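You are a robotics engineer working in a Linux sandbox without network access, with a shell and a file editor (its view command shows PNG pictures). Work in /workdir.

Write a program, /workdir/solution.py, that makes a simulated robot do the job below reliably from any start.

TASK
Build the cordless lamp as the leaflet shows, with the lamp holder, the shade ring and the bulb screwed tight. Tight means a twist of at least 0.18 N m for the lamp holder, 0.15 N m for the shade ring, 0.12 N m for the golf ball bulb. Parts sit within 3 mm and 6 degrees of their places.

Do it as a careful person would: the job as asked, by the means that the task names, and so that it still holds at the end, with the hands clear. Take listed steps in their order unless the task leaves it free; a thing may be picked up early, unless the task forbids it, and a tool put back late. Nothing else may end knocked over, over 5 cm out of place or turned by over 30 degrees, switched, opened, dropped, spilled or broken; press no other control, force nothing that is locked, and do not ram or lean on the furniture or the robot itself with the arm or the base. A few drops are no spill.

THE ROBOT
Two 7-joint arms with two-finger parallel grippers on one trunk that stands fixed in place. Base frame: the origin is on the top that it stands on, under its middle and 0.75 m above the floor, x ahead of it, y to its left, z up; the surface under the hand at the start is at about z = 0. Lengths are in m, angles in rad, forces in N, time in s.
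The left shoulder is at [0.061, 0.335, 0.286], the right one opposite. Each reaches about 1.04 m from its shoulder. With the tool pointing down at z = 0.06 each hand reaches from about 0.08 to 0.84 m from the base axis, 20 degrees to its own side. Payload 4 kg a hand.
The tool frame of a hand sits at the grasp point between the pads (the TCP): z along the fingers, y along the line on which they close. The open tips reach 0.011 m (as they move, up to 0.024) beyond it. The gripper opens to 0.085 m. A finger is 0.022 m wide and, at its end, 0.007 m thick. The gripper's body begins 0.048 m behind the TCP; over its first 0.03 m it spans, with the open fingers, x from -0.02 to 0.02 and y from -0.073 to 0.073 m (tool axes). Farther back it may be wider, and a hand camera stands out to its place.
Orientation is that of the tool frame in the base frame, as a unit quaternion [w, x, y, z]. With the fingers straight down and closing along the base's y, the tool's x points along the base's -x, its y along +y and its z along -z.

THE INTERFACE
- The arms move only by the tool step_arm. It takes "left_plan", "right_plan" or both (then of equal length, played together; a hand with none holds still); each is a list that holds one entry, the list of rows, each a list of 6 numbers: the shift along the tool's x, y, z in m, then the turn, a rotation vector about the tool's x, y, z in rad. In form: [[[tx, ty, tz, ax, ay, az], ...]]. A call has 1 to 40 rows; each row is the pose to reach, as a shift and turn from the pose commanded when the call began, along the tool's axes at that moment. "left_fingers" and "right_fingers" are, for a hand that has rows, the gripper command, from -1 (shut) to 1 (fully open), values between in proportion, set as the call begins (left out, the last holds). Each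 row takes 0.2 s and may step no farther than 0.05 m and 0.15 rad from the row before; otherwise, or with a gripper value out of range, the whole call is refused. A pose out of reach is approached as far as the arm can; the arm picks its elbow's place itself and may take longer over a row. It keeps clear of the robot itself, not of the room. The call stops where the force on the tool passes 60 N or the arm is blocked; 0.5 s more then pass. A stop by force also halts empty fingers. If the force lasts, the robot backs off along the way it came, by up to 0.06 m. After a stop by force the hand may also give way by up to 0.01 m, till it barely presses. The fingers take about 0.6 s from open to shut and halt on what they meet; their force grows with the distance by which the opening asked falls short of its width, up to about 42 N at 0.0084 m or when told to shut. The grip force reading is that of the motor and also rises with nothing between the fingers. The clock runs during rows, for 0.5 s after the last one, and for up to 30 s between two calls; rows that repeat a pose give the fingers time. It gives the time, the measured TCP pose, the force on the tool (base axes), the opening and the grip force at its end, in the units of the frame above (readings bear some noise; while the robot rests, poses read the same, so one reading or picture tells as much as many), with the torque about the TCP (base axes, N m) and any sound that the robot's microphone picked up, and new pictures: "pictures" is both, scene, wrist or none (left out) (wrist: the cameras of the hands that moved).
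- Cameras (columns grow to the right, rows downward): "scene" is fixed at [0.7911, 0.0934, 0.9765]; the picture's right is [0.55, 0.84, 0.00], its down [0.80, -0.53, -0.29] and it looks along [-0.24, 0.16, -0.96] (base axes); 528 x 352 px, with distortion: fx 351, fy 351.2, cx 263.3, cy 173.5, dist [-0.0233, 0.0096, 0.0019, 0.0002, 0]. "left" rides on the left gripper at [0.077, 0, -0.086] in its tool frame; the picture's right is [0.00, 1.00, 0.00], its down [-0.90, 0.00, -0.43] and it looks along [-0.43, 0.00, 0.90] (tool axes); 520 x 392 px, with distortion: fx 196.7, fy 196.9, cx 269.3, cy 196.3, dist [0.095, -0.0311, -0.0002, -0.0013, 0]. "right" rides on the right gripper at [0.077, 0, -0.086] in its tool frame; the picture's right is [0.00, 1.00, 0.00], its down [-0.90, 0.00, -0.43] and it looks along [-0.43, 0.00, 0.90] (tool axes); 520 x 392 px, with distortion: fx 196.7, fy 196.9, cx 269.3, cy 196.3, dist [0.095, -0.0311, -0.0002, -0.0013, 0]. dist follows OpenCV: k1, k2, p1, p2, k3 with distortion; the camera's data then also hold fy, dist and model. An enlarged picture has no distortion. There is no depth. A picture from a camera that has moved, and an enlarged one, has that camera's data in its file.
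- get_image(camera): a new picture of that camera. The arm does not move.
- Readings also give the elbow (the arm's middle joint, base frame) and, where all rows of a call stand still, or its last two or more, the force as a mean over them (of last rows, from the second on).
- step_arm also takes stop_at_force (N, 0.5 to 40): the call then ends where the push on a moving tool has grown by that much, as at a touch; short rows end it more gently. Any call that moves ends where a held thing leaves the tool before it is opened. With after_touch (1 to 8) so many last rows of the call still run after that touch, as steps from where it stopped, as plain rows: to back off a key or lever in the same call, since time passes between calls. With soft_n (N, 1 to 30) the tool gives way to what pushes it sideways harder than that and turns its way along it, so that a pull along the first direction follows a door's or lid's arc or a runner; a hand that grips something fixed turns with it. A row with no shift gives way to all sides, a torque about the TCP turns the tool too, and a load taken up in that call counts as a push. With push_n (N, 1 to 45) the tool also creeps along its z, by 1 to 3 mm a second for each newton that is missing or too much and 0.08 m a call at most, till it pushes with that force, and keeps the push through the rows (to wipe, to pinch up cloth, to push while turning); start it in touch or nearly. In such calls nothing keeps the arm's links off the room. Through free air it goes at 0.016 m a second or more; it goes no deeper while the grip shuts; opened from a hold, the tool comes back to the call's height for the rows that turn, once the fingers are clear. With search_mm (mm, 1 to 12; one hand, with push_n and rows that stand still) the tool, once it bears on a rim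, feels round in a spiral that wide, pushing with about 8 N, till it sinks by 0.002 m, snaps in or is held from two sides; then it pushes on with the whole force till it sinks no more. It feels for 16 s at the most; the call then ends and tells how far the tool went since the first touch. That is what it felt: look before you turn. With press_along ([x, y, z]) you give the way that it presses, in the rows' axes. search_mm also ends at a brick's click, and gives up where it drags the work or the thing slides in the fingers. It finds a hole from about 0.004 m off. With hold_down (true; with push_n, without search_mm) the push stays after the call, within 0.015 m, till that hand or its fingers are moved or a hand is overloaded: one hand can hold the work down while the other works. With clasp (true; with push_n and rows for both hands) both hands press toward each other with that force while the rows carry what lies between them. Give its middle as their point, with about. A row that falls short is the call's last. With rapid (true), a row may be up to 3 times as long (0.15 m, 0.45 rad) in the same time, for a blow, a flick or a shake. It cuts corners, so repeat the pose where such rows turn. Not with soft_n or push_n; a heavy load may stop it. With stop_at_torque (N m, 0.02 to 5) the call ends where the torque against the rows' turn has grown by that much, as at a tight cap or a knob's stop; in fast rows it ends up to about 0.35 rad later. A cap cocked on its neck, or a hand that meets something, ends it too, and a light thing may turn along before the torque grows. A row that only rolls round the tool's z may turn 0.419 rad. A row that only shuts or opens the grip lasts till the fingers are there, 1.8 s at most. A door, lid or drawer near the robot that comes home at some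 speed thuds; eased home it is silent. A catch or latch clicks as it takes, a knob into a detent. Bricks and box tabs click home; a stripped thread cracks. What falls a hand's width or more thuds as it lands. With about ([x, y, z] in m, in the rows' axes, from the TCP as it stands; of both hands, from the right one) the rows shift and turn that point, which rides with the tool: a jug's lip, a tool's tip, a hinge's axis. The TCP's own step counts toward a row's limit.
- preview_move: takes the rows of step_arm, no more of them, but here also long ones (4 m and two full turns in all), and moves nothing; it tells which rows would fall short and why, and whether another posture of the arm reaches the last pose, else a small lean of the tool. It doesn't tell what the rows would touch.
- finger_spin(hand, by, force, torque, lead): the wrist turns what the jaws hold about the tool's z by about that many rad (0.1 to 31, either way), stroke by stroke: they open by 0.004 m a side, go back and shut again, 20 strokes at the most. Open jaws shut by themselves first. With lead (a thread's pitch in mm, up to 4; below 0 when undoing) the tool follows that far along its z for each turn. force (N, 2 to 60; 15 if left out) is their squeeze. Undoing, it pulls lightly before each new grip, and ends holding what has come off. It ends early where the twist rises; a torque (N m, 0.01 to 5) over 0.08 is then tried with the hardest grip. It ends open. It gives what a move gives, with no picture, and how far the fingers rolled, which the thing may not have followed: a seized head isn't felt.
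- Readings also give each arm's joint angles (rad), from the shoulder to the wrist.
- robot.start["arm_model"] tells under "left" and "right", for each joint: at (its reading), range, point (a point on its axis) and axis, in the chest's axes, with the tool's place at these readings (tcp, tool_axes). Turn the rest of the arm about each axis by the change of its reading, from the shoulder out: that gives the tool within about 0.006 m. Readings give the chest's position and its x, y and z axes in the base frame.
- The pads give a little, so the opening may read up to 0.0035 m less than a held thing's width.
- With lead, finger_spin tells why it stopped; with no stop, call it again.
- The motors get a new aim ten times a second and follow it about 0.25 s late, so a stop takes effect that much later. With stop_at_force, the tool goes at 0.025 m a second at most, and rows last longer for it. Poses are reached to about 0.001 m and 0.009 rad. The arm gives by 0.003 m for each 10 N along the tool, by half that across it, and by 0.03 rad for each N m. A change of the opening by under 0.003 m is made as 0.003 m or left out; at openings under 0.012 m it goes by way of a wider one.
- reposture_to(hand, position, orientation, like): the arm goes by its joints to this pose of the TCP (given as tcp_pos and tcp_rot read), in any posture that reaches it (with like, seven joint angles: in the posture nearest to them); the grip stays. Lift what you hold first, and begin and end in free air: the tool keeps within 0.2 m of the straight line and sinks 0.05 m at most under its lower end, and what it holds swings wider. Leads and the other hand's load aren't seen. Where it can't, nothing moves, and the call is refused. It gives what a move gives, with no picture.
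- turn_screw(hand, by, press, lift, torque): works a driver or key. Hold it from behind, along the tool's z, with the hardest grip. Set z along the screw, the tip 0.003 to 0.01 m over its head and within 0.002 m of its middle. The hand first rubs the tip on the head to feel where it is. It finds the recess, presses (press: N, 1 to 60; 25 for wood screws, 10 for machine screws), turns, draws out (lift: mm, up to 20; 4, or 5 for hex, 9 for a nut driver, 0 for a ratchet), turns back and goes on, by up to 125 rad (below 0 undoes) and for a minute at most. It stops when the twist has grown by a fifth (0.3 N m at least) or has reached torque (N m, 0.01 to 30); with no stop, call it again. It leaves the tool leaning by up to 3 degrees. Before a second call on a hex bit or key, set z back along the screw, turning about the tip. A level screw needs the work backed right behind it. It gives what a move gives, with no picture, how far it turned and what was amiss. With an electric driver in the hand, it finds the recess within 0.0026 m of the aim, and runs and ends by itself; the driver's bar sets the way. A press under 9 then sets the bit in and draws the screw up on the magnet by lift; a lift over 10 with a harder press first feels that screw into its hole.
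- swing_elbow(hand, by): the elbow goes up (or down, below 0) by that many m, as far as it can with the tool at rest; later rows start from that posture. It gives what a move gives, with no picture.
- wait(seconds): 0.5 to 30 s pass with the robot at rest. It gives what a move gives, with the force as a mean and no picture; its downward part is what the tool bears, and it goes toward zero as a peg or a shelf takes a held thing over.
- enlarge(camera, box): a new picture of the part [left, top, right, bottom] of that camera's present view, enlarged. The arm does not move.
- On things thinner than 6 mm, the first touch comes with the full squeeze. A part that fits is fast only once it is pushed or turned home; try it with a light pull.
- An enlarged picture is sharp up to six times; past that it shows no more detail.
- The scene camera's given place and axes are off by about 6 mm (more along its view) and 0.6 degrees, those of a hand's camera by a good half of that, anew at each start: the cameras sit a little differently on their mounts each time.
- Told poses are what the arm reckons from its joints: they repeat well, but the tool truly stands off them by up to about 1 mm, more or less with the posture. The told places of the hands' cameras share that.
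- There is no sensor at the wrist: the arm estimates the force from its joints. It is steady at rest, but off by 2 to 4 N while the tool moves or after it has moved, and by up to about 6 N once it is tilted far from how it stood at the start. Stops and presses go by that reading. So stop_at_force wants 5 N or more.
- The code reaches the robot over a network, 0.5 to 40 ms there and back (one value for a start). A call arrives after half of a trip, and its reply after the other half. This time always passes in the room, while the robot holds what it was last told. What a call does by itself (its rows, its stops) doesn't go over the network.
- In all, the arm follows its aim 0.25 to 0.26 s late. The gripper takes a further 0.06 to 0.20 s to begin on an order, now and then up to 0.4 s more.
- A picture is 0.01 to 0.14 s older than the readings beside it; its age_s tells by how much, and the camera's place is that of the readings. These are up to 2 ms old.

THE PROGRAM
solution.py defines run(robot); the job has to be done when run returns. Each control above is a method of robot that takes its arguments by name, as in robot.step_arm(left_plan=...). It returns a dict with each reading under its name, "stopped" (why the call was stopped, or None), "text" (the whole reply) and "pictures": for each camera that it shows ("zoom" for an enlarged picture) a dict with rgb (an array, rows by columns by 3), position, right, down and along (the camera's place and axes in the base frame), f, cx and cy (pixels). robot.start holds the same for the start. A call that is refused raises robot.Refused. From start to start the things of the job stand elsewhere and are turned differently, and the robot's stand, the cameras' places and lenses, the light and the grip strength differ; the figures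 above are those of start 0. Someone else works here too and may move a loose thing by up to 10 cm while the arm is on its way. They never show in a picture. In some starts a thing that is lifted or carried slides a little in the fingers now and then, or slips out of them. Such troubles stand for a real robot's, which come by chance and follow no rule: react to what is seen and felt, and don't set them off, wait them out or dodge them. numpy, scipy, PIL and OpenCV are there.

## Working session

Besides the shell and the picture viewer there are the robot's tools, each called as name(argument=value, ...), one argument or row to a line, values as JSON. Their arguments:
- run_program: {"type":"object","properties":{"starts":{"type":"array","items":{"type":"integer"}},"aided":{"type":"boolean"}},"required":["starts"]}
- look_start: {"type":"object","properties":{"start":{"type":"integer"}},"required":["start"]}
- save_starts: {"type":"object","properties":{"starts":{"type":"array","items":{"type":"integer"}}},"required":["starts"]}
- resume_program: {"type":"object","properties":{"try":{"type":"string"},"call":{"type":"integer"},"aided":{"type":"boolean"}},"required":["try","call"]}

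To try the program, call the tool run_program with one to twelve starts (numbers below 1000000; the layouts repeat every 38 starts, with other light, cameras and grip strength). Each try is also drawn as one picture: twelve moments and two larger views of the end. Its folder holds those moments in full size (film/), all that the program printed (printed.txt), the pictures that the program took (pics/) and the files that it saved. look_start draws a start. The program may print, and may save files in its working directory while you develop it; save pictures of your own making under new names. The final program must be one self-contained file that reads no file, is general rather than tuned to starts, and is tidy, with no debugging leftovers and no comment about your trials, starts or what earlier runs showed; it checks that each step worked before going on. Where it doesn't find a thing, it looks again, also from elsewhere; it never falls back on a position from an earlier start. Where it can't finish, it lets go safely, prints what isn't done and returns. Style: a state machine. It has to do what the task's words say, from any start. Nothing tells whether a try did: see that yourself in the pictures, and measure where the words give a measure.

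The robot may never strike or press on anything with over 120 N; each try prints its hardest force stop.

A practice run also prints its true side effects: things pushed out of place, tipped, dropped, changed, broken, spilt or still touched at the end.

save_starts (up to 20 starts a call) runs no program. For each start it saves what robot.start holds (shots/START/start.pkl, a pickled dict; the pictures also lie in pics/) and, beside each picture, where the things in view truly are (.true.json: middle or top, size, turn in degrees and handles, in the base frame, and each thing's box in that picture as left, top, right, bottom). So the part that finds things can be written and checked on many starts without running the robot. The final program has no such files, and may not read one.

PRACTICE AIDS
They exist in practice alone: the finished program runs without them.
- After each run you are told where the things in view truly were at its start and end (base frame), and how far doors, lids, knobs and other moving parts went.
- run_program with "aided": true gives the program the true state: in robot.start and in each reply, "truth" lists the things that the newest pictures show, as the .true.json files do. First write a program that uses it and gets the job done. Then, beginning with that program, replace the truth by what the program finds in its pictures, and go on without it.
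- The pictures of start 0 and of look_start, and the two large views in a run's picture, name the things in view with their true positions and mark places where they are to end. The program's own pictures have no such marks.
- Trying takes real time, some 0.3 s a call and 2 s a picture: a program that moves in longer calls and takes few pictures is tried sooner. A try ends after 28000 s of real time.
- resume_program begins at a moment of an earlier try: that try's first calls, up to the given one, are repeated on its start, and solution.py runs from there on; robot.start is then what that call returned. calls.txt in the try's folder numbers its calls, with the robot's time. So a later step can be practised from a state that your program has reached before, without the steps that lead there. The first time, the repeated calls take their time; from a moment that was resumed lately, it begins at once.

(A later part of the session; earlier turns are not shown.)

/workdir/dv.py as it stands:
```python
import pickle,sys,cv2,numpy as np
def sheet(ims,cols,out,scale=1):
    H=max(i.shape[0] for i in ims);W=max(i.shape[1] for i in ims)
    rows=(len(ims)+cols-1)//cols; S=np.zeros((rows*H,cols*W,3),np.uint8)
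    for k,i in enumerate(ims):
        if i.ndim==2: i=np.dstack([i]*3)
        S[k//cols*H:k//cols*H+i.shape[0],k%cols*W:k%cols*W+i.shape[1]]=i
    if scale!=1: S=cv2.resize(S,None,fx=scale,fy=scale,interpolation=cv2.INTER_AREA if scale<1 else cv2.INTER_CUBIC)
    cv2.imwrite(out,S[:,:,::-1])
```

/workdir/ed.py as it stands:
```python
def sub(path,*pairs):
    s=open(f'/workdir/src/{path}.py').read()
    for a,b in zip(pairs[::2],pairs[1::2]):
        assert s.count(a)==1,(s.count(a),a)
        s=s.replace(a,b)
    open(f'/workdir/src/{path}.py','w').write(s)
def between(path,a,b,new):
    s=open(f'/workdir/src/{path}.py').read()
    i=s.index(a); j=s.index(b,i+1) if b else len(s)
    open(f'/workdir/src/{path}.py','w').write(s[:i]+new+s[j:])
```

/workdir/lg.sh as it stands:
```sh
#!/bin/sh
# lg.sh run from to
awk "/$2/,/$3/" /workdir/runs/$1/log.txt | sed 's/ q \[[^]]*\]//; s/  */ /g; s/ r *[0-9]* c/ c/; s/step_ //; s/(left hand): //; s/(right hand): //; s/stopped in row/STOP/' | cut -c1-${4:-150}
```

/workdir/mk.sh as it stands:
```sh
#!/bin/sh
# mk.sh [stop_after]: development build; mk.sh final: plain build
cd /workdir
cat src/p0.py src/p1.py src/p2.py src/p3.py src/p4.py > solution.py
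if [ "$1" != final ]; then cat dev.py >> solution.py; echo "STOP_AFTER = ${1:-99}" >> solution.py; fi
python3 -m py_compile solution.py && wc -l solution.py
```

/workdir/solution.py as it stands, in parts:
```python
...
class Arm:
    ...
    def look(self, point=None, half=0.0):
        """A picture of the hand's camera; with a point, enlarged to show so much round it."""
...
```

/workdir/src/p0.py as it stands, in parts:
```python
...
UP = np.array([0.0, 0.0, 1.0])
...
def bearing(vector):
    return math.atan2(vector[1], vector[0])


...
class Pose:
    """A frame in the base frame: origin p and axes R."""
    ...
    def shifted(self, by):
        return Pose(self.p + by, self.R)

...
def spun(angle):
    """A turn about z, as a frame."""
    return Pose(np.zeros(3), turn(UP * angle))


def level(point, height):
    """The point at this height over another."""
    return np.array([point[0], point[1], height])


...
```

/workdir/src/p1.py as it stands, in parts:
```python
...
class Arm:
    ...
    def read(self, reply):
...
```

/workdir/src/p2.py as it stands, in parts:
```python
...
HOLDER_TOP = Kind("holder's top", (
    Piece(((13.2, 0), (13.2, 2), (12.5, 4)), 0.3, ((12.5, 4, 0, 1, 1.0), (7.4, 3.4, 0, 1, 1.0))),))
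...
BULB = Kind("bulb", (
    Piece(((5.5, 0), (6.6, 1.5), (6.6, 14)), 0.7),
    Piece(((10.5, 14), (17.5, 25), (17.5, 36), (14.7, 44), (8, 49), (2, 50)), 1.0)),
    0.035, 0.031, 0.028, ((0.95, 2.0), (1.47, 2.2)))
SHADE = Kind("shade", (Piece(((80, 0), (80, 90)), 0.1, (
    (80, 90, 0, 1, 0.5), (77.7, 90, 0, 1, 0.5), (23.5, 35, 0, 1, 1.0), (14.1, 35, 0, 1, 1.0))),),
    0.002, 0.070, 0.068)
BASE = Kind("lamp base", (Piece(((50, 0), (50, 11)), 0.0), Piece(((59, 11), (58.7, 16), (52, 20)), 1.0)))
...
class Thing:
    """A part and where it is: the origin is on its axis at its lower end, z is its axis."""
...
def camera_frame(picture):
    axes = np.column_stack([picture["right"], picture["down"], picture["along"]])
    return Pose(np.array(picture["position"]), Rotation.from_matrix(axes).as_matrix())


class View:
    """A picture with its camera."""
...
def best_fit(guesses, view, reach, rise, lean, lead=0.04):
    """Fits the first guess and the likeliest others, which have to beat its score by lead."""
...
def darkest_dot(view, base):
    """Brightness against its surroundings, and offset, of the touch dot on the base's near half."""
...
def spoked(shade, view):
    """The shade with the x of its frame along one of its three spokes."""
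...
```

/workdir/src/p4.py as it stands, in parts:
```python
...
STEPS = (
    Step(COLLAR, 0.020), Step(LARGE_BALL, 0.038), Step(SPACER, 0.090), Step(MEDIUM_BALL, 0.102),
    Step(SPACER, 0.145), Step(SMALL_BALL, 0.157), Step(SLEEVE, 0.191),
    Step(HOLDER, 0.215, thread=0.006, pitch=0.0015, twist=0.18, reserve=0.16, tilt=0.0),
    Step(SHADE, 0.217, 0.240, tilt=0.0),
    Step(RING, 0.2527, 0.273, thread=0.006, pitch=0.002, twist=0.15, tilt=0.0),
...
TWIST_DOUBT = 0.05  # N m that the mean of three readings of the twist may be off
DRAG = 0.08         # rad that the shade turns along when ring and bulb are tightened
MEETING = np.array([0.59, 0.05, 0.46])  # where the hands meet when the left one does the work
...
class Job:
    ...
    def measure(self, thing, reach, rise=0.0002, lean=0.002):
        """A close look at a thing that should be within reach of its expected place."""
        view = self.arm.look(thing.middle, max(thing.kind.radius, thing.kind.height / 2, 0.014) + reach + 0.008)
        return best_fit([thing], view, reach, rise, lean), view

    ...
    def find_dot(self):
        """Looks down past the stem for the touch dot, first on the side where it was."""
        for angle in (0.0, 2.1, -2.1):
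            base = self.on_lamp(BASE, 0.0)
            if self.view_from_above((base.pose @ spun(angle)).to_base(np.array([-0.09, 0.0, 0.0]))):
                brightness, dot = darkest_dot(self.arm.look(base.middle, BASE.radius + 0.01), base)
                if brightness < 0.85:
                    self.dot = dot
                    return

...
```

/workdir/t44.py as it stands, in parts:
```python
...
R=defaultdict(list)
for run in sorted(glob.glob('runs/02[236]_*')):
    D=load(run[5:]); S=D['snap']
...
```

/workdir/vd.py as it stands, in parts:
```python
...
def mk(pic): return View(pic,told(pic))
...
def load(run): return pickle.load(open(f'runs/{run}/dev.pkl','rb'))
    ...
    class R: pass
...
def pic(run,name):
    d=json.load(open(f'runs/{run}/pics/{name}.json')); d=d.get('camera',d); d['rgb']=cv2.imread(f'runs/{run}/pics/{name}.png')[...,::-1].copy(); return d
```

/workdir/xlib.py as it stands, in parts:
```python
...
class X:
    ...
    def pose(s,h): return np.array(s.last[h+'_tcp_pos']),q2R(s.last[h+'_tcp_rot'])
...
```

```bash
cd /workdir && cat src/p[0-4].py | cmp - solution.py && echo "solution.py = current sources" ; python3 - <<'E'
ends={67:(-59,63),68:(-107,135),69:(-110,131),76:(-119,-118),77:(-175,-63),78:(93,-27),79:(-19,-139),80:(-21,96),81:(173,169),82:(-136,-19),92:(-11,110),93:(69,-50)}
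print({k:(s-b+60)%120-60 for k,(b,s) in ends.items()})
E
ls runs/028_start77/pics/*.png | xargs -n1 basename | sed 's/.png//' | tail -52 | tr '\n' ' '; ./lg.sh 026_start45 'STATE check lamp holder' 'STATE grasp shade' 150 | grep -v '  step_' | head
```

```text
solution.py = current sources
{67: 2, 68: 2, 69: 1, 76: 1, 77: -8, 78: 0, 79: 0, 80: -3, 81: -4, 82: -3, 92: 1, 93: 1}
220_zoom 224_zoom 225_left 228_zoom 235_zoom 237_zoom 239_zoom 249_zoom 252_zoom 253_left 257_zoom 264_zoom 266_zoom 268_zoom 277_zoom 282_zoom 283_left 287_zoom 293_zoom 297_zoom 299_zoom 309_zoom 369_zoom 371_zoom 375_zoom 380_zoom 381_left 384_zoom 390_zoom 392_zoom 394_zoom 404_zoom 407_zoom 408_left 411_zoom 417_zoom 419_zoom 422_zoom 433_zoom 474_zoom 476_zoom 479_zoom 480_left 483_zoom 490_zoom 496_zoom 506_zoom 510_zoom 512_zoom 521_zoom 557_zoom 560_zoom [ 720.5 c350] STATE check lamp holder 7
[ 723.9 c351] 14 {} p [ 288. -428.5 343. ] F [-0.6 1.5 0.4] Mz -0.24 w 43.7 0.0 
[ 723.9 c352] fit lamp holder 0.8 moved [ 1.8 -0.5 0.1] at [ 386.2 -319.7 244.1] err [1.2 0.3 0.1] tilt 0.0/0
[ 728.0 c353] 17 {} p [ 401.1 -353.8 385. ] F [-1.9 -0.3 -0.3] Mz -0.17 w 43.7 0.1 
[ 729.6 c354] 1 {'fingers': 1.0} p [ 401.1 -353.8 384.9] F [-1.9 -0.4 -0.3] Mz -0.17 w 85.0 0.2 
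[ 729.6 c355] DOT 0.65 -52 [39.0]
[ 729.6 c355] STATE find shade 8
[ 732.8 c356] 13 {} p [ 489.1 -123. 384. ] F [-1.3 1.2 0.3] Mz -0.1 w 85.0 0.1 
[ 733.5 c357] 1 {'fingers': 1.0} p [ 489.1 -123. 384. ] F [-1.3 1.1 0.2] Mz -0.09 w 85.0 0.1 
[ 733.5 c358] saw shade 0.99 at [547.8 -94.9 50.3] err [-1.2 0.1 0.3] tilt 0.1/0
```

View /workdir/runs/028_start77/film.png

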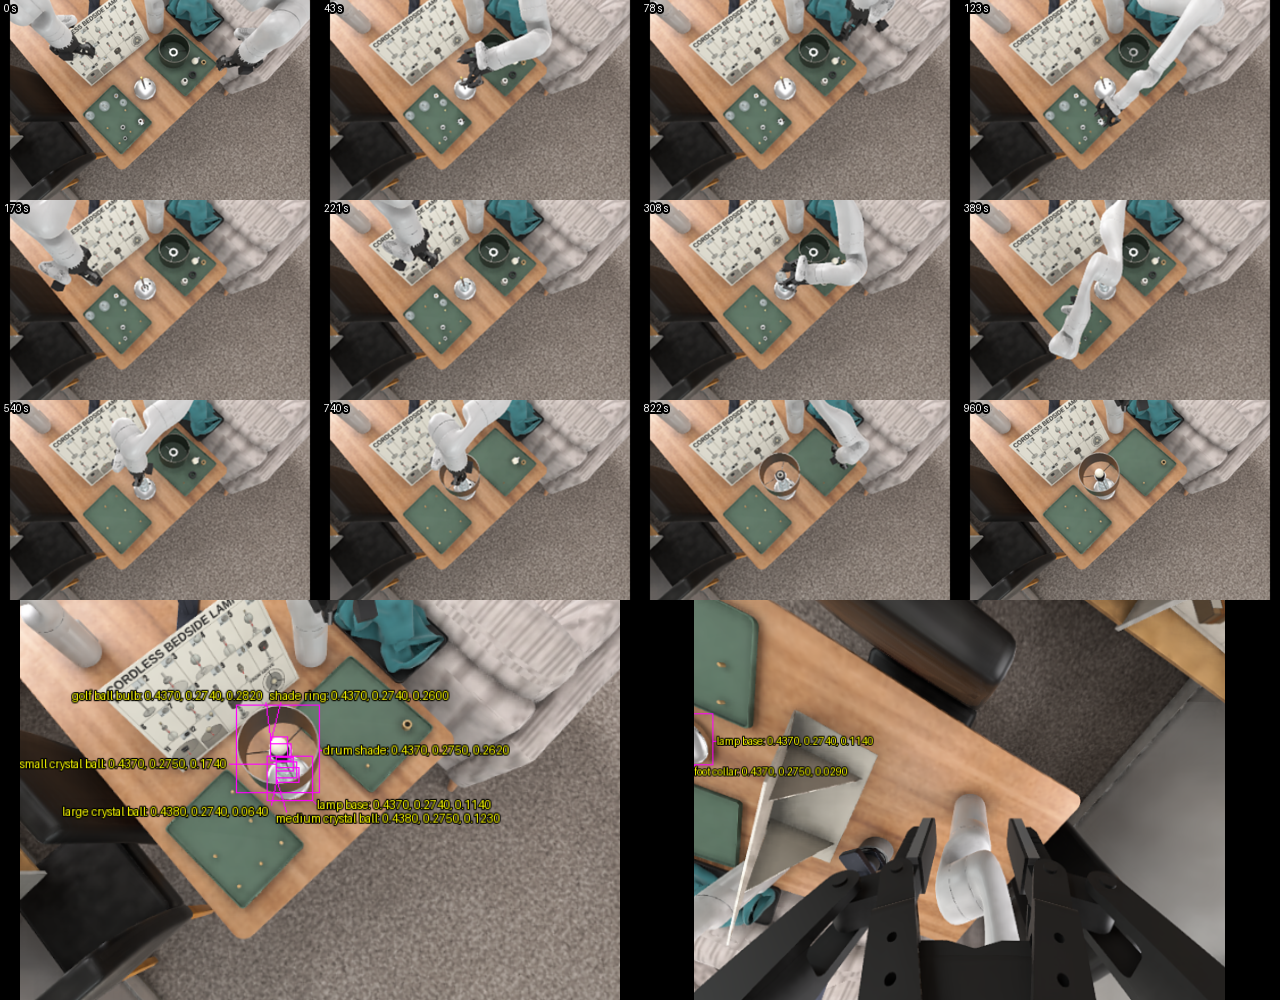

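```bash
cd /workdir && cat > t45.py <<'E'
from vd import *
import re
def yaw(r,n):
    c=[x['yaw'] for x in (r['truth'] or []) if x['name']==n]; return c[0] if c else None
for run in sorted(glob.glob('runs/02[36]_*')):
    D=load(run[5:]); S=D['snap']; out=[]; h0=None
    for d in (7,8,9,10):
        I=[i for i,s in enumerate(S[:-1]) if s['state']=='check' and s['done']==d]
        if not I: continue
        for r in [r for r in D['rec'] if r['call']>S[I[-1]]['call']-2][:3]:
            b,h,s=(yaw(r,n) for n in ('lamp base','lamp holder','drum shade'))
            if b is None or h is None or (d>7 and s is None): continue
            if h0 is None: h0=h-b
            if d>7: out.append('%d: sh %3.0f ho %3.0f'%(d,(s-b+60)%120-60,(h-b-h0+180)%360-180))
            break
    tw={}
    for l in open(run+'/log.txt'):
        m=re.search(r'STATE screw .* (\d+)$',l)
        if m: k=int(m[1]); tw.setdefault(k,[])
        m=re.search(r'TWIST (\S+) at (\S+)',l)
        if m and float(m[2])>2*math.pi*STEPS[k].thread/STEPS[k].pitch-.125: tw[k].append(round(float(m[1])*100))
    print(run[9:].ljust(9),' | '.join(out),*tw.values())
E
python3 t45.py; python3 - <<'E'
import os; os.chdir('/workdir')
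exec(open('vd.py').read())
ims=[]
for n in ('375','394','404','433','474','476','557','560'):
    p=pic('028_start77',n+'_zoom'); v=mk(p); im=p['rgb'].copy(); ax=np.array([.437,.274,0]); txt=n
    if n=='375':
        b=best_fit([Thing(BASE,spun(0).shifted(ax))],v,.012,.0002,.002); txt+=' base yaw %.0f'%(math.degrees(bearing(darkest_dot(v,b)[1]))+90)+' (unfitted %.0f)'%(math.degrees(bearing(darkest_dot(v,Thing(BASE,spun(0).shifted(ax)))[1]))+90)
    elif n!='394':
        s=best_fit([Thing(HOLDER_TOP if n<'5' else BULB,spun(0).shifted(ax+UP*(.269 if n<'5' else .257)))],v,.012,.0002,.002)
        s=spoked(Thing(SHADE,spun(0).shifted(level(s.middle,.217))),v); txt+=' shade yaw %.0f'%((math.degrees(bearing(s.pose.R[:,0]))-90)%120)
    print(txt); cv2.putText(im,txt,(5,15),0,.5,(255,255,0),1); ims.append(cv2.resize(im,(480,362)))
sheet(ims,4,'v/b.png',1.0)
E
```

```text
start11   8: sh   5 ho   0 | 9: sh   1 ho  -4 | 10: sh  -1 ho  -5 [8, 18, 31, 46, 48] [8, 22, 33] [14, 24, 39]
start20   8: sh   3 ho   0 | 9: sh  -4 ho  -7 | 10: sh  -5 ho  -8 [9, 7, 34, 44, 53] [-1, 18, 30, 42] [28, 35, 28]
start22   8: sh   4 ho   0 | 9: sh  -1 ho  -6 | 10: sh  -1 ho  -6 [8, 19, 31, 38, 41, 34, 49] [9, 38, 34] [22, 39, 33]
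start23   8: sh   5 ho   0 | 9: sh   4 ho  -1 | 10: sh   3 ho  -2 [4, 14, 31, 41, 32, 39, 52] [4, 36, 35] [17, 31, 47]
start24   8: sh   4 ho   0 | 9: sh  -2 ho  -5 | 10: sh  -2 ho  -6 [10, 21, 30, 40, 37, 38, 33, 51] [3, 33, 22, 28] [26, 8, 25]
start25   8: sh   5 ho   0 | 9: sh   0 ho  -5 | 10: sh  -1 ho  -5 [4, 19, 30, 25, 47, 35, 35, 48] [-3, 29, 15, 23] [8, 21, 28]
start26   8: sh   4 ho   0 | 9: sh   3 ho  -2 | 10: sh   2 ho  -3 [2, 6, 33, 48, 54] [9, 24, 28] [18, 21, 38]
start27   8: sh   5 ho   0 | 9: sh   2 ho  -3 | 10: sh  -3 ho  -9 [11, 31, 28, 34, 48, 31, 39] [11, 27, 33] [19, 41, 42]
start28   8: sh   5 ho   0 | 9: sh   1 ho  -4 | 10: sh   0 ho  -5 [12, 19, 30, 43, 42, 43] [20, 25, 41] [18, 29, 32]
start29   8: sh   5 ho   0 | 9: sh   3 ho  -2 | 10: sh  -6 ho -11 [10, 16, 20, 24, 30, 27, 26, 28] [5, 17, 18, 23, 23] [17, 28, 35]
start30   8: sh   4 ho   0 | 9: sh   4 ho   0 | 10: sh   2 ho  -1 [6, 8, 28, 41, 51] [-3, 14, 25, 30] [17, 28, 37]
start31   8: sh   7 ho   0 | 9: sh   1 ho  -5 | 10: sh   0 ho  -6 [-2, 14, 27, 27, 39, 41, 49] [11, 28, 36] [18, 32, 34]
start108  8: sh   4 ho   0 | 9: sh  -4 ho  -7 | 10: sh  -6 ho  -9 [7, 15, 29, 32, 43, 43] [4, 15, 19, 35] [17, 30, 22]
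start41   8: sh   5 ho   0 | 9: sh   1 ho  -4 | 10: sh   0 ho  -4 [7, 12, 29, 44, 50] [5, 31, 37] [19, 24, 17]
start42   8: sh   2 ho   0 | 9: sh  -1 ho  -3 | 10: sh  -8 ho -10 [8, 17, 29, 20, 36, 37, 37, 37] [14, 30, 19] [16, 25, 49]
start45   8: sh   4 ho   0 | 9: sh  -2 ho  -5 | 10: sh  -3 ho  -6 [11, 15, 28, 42, 46, 46] [0, 27, 33] [21, 22, 39]
start48   8: sh   5 ho   0 | 9: sh  -1 ho  -6 | 10: sh  -2 ho  -7 [6, 14, 28, 40, 46, 35] [7, 23, 29, 25] [18, 29, 34]
start49   8: sh   3 ho   0 | 9: sh   0 ho  -3 | 10: sh  -1 ho  -4 [14, 18, 33, 14, 43, 50, 41] [14, 27, 34] [36, 29, 34]
start50   8: sh   5 ho   0 | 9: sh   1 ho  -3 | 10: sh   0 ho  -5 [8, 13, 29, 33, 45, 43] [12, 29, 37] [18, 17, 29]
start51   8: sh   4 ho   0 | 9: sh   2 ho  -1 | 10: sh  -2 ho  -5 [8, 18, 19, 29, 41, 26, 44, 33] [7, 7, 21, 16, 21, 25] [29, 38, 25]
start52   8: sh   6 ho   0 | 9: sh   3 ho  -3 | 10: sh  -2 ho  -8 [16, 22, 32, 40, 24, 29, 24, 36] [10, 17, 17, 20, 17, 18, 19, 25] [31, 27, 19]
start53   8: sh   4 ho   0 | 9: sh  -4 ho  -7 | 10: sh  -5 ho  -8 [9, 17, 34, 42, 44] [3, 22, 34, 31] [20, 20, 33]
start57   8: sh   5 ho   0 | 9: sh   1 ho  -4 | 10: sh   0 ho  -5 [15, 30, 29, 36, 41, 34, 41, 44] [7, 34, 27] [11, 23, 28]
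start74   8: sh   5 ho   0 | 9: sh   0 ho  -5 | 10: sh  -1 ho  -6 [7, -9, 31, 41, 36, 39, 39, 27] [9, 13, 32, 37] [10, 46, 37]
375 base yaw 218 (unfitted 210)
394
404 shade yaw 100
433 shade yaw 101
474 shade yaw 83
476 shade yaw 83
557 shade yaw 56
560 shade yaw 57
```

View /workdir/v/b.png

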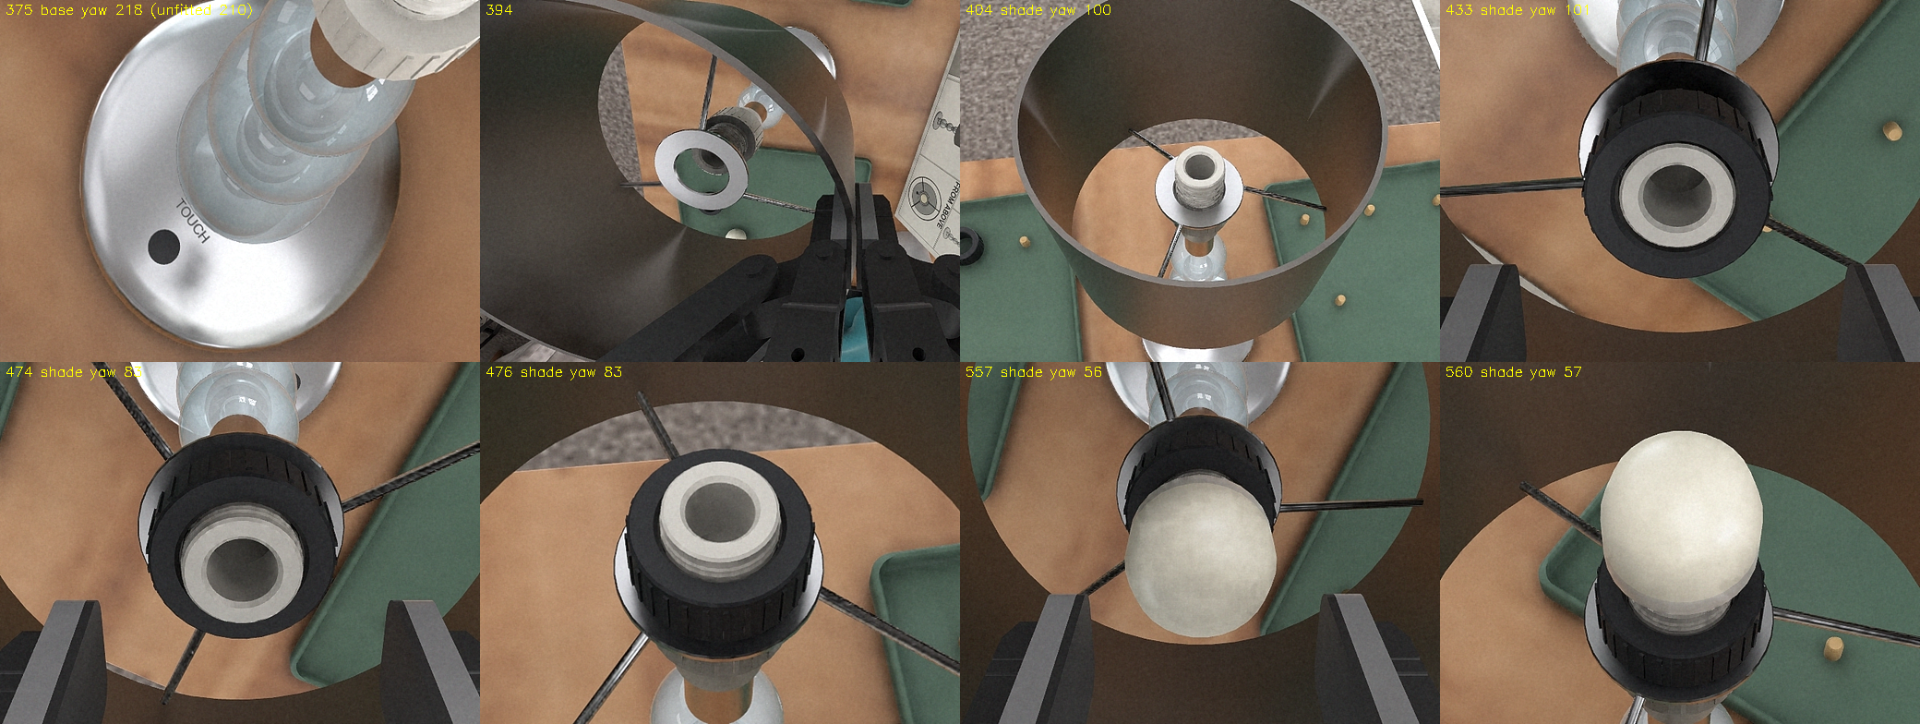

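```bash
cd /workdir && cat > t46.py <<'E'
from vd import *
import re
E=[]
for run in sorted(glob.glob('runs/02[236]_*')):
    D=load(run[5:]); I=[s for s in D['snap'] if s['state']=='check' and s['done']==7]
    if not I: continue
    s=I[-1]; m=[m for m in re.finditer(r'c(\d+)\]\s+DOT (\S+) (\S+) \[(\S+)\]',open(run+'/log.txt').read()) if int(m[1])>s['call']]
    if not m: continue
    m=m[-1]; calls=[int(l.split()[0]) for l in open(run+'/calls.txt') if 'enlarge' in l]
    f=sorted(glob.glob(run+'/pics/*_zoom.png'))[calls.index(int(m[1]))]
    p=pic(run[5:],f.split('/')[-1][:-4]); v=View(p,camera_frame(p)@Pose(*s['err']))
    b=best_fit([Thing(BASE,spun(0).shifted(s['axis']))],v,.006,.0002,.002); br,dot=darkest_dot(v,b)
    w=lambda a:(a+90-float(m[4])+180)%360-180
    E.append([b.score,br,w(float(m[3])),w(math.degrees(bearing(dot)))])
E=np.array(E); print(len(E),'score min',E[:,0].min(),'brightness max',E[:,1].max()); print('as is ',E[:,2].round(),E[:,2].std()); print('fitted',E[:,3].round(),E[:,3].std())
E
python3 t46.py
```

```text
35 score min 0.6636174077001521 brightness max 0.6684431433677673
as is  [ 0.  0.  2.  1.  0.  0.  1.  0.  0.  0.  0.  1. -1.  0.  0. -1.  0. -1.  0.  0.  1.  0.  2.  0.  0. -2. -1.  0. -2.  0.  0.  2. -1.  1.  0.] 0.9240549502169274
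fitted [ 0.  0.  0. -1.  0.  0.  1.  0. -0.  0. -0. -1. -1.  0.  0. -1.  0.  1.  0. -0. -1. -0.  0. -0.  0. -2. -1.  0. -0.  0.  0.  0. -1.  1.  0.] 0.6087793072189311
```

```bash
cd /workdir && python3 - <<'E'
from ed import *
sub('p4','''                brightness, dot = darkest_dot(self.arm.look(base.middle, BASE.radius + 0.01), base)
''','''                base, view = self.measure(base, 0.006)
                brightness, dot = darkest_dot(view, base)
''','DRAG = 0.08         #','DRAG = 0.1          #')
E
./mk.sh final; cp -r src old/src_029; diff old/src_028/p4.py src/p4.py; grep -nE 'print\(|open\(|truth|imwrite|pickle|[Ss]tart [0-9]|run [0-9]|trial' solution.py
```

```text
1808 solution.py
33c33
< DRAG = 0.08         # rad that the shade turns along when ring and bulb are tightened
---
> DRAG = 0.1          # rad that the shade turns along when ring and bulb are tightened
243c243,244
<                 brightness, dot = darkest_dot(self.arm.look(base.middle, BASE.radius + 0.01), base)
---
>                 base, view = self.measure(base, 0.006)
>                 brightness, dot = darkest_dot(view, base)
1275:                print("Refused:", refusal)
1795:        print("The lamp is built.")
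1799:        print("Not done:", ", ".join(step.kind.name for step in STEPS[self.done:]))
```

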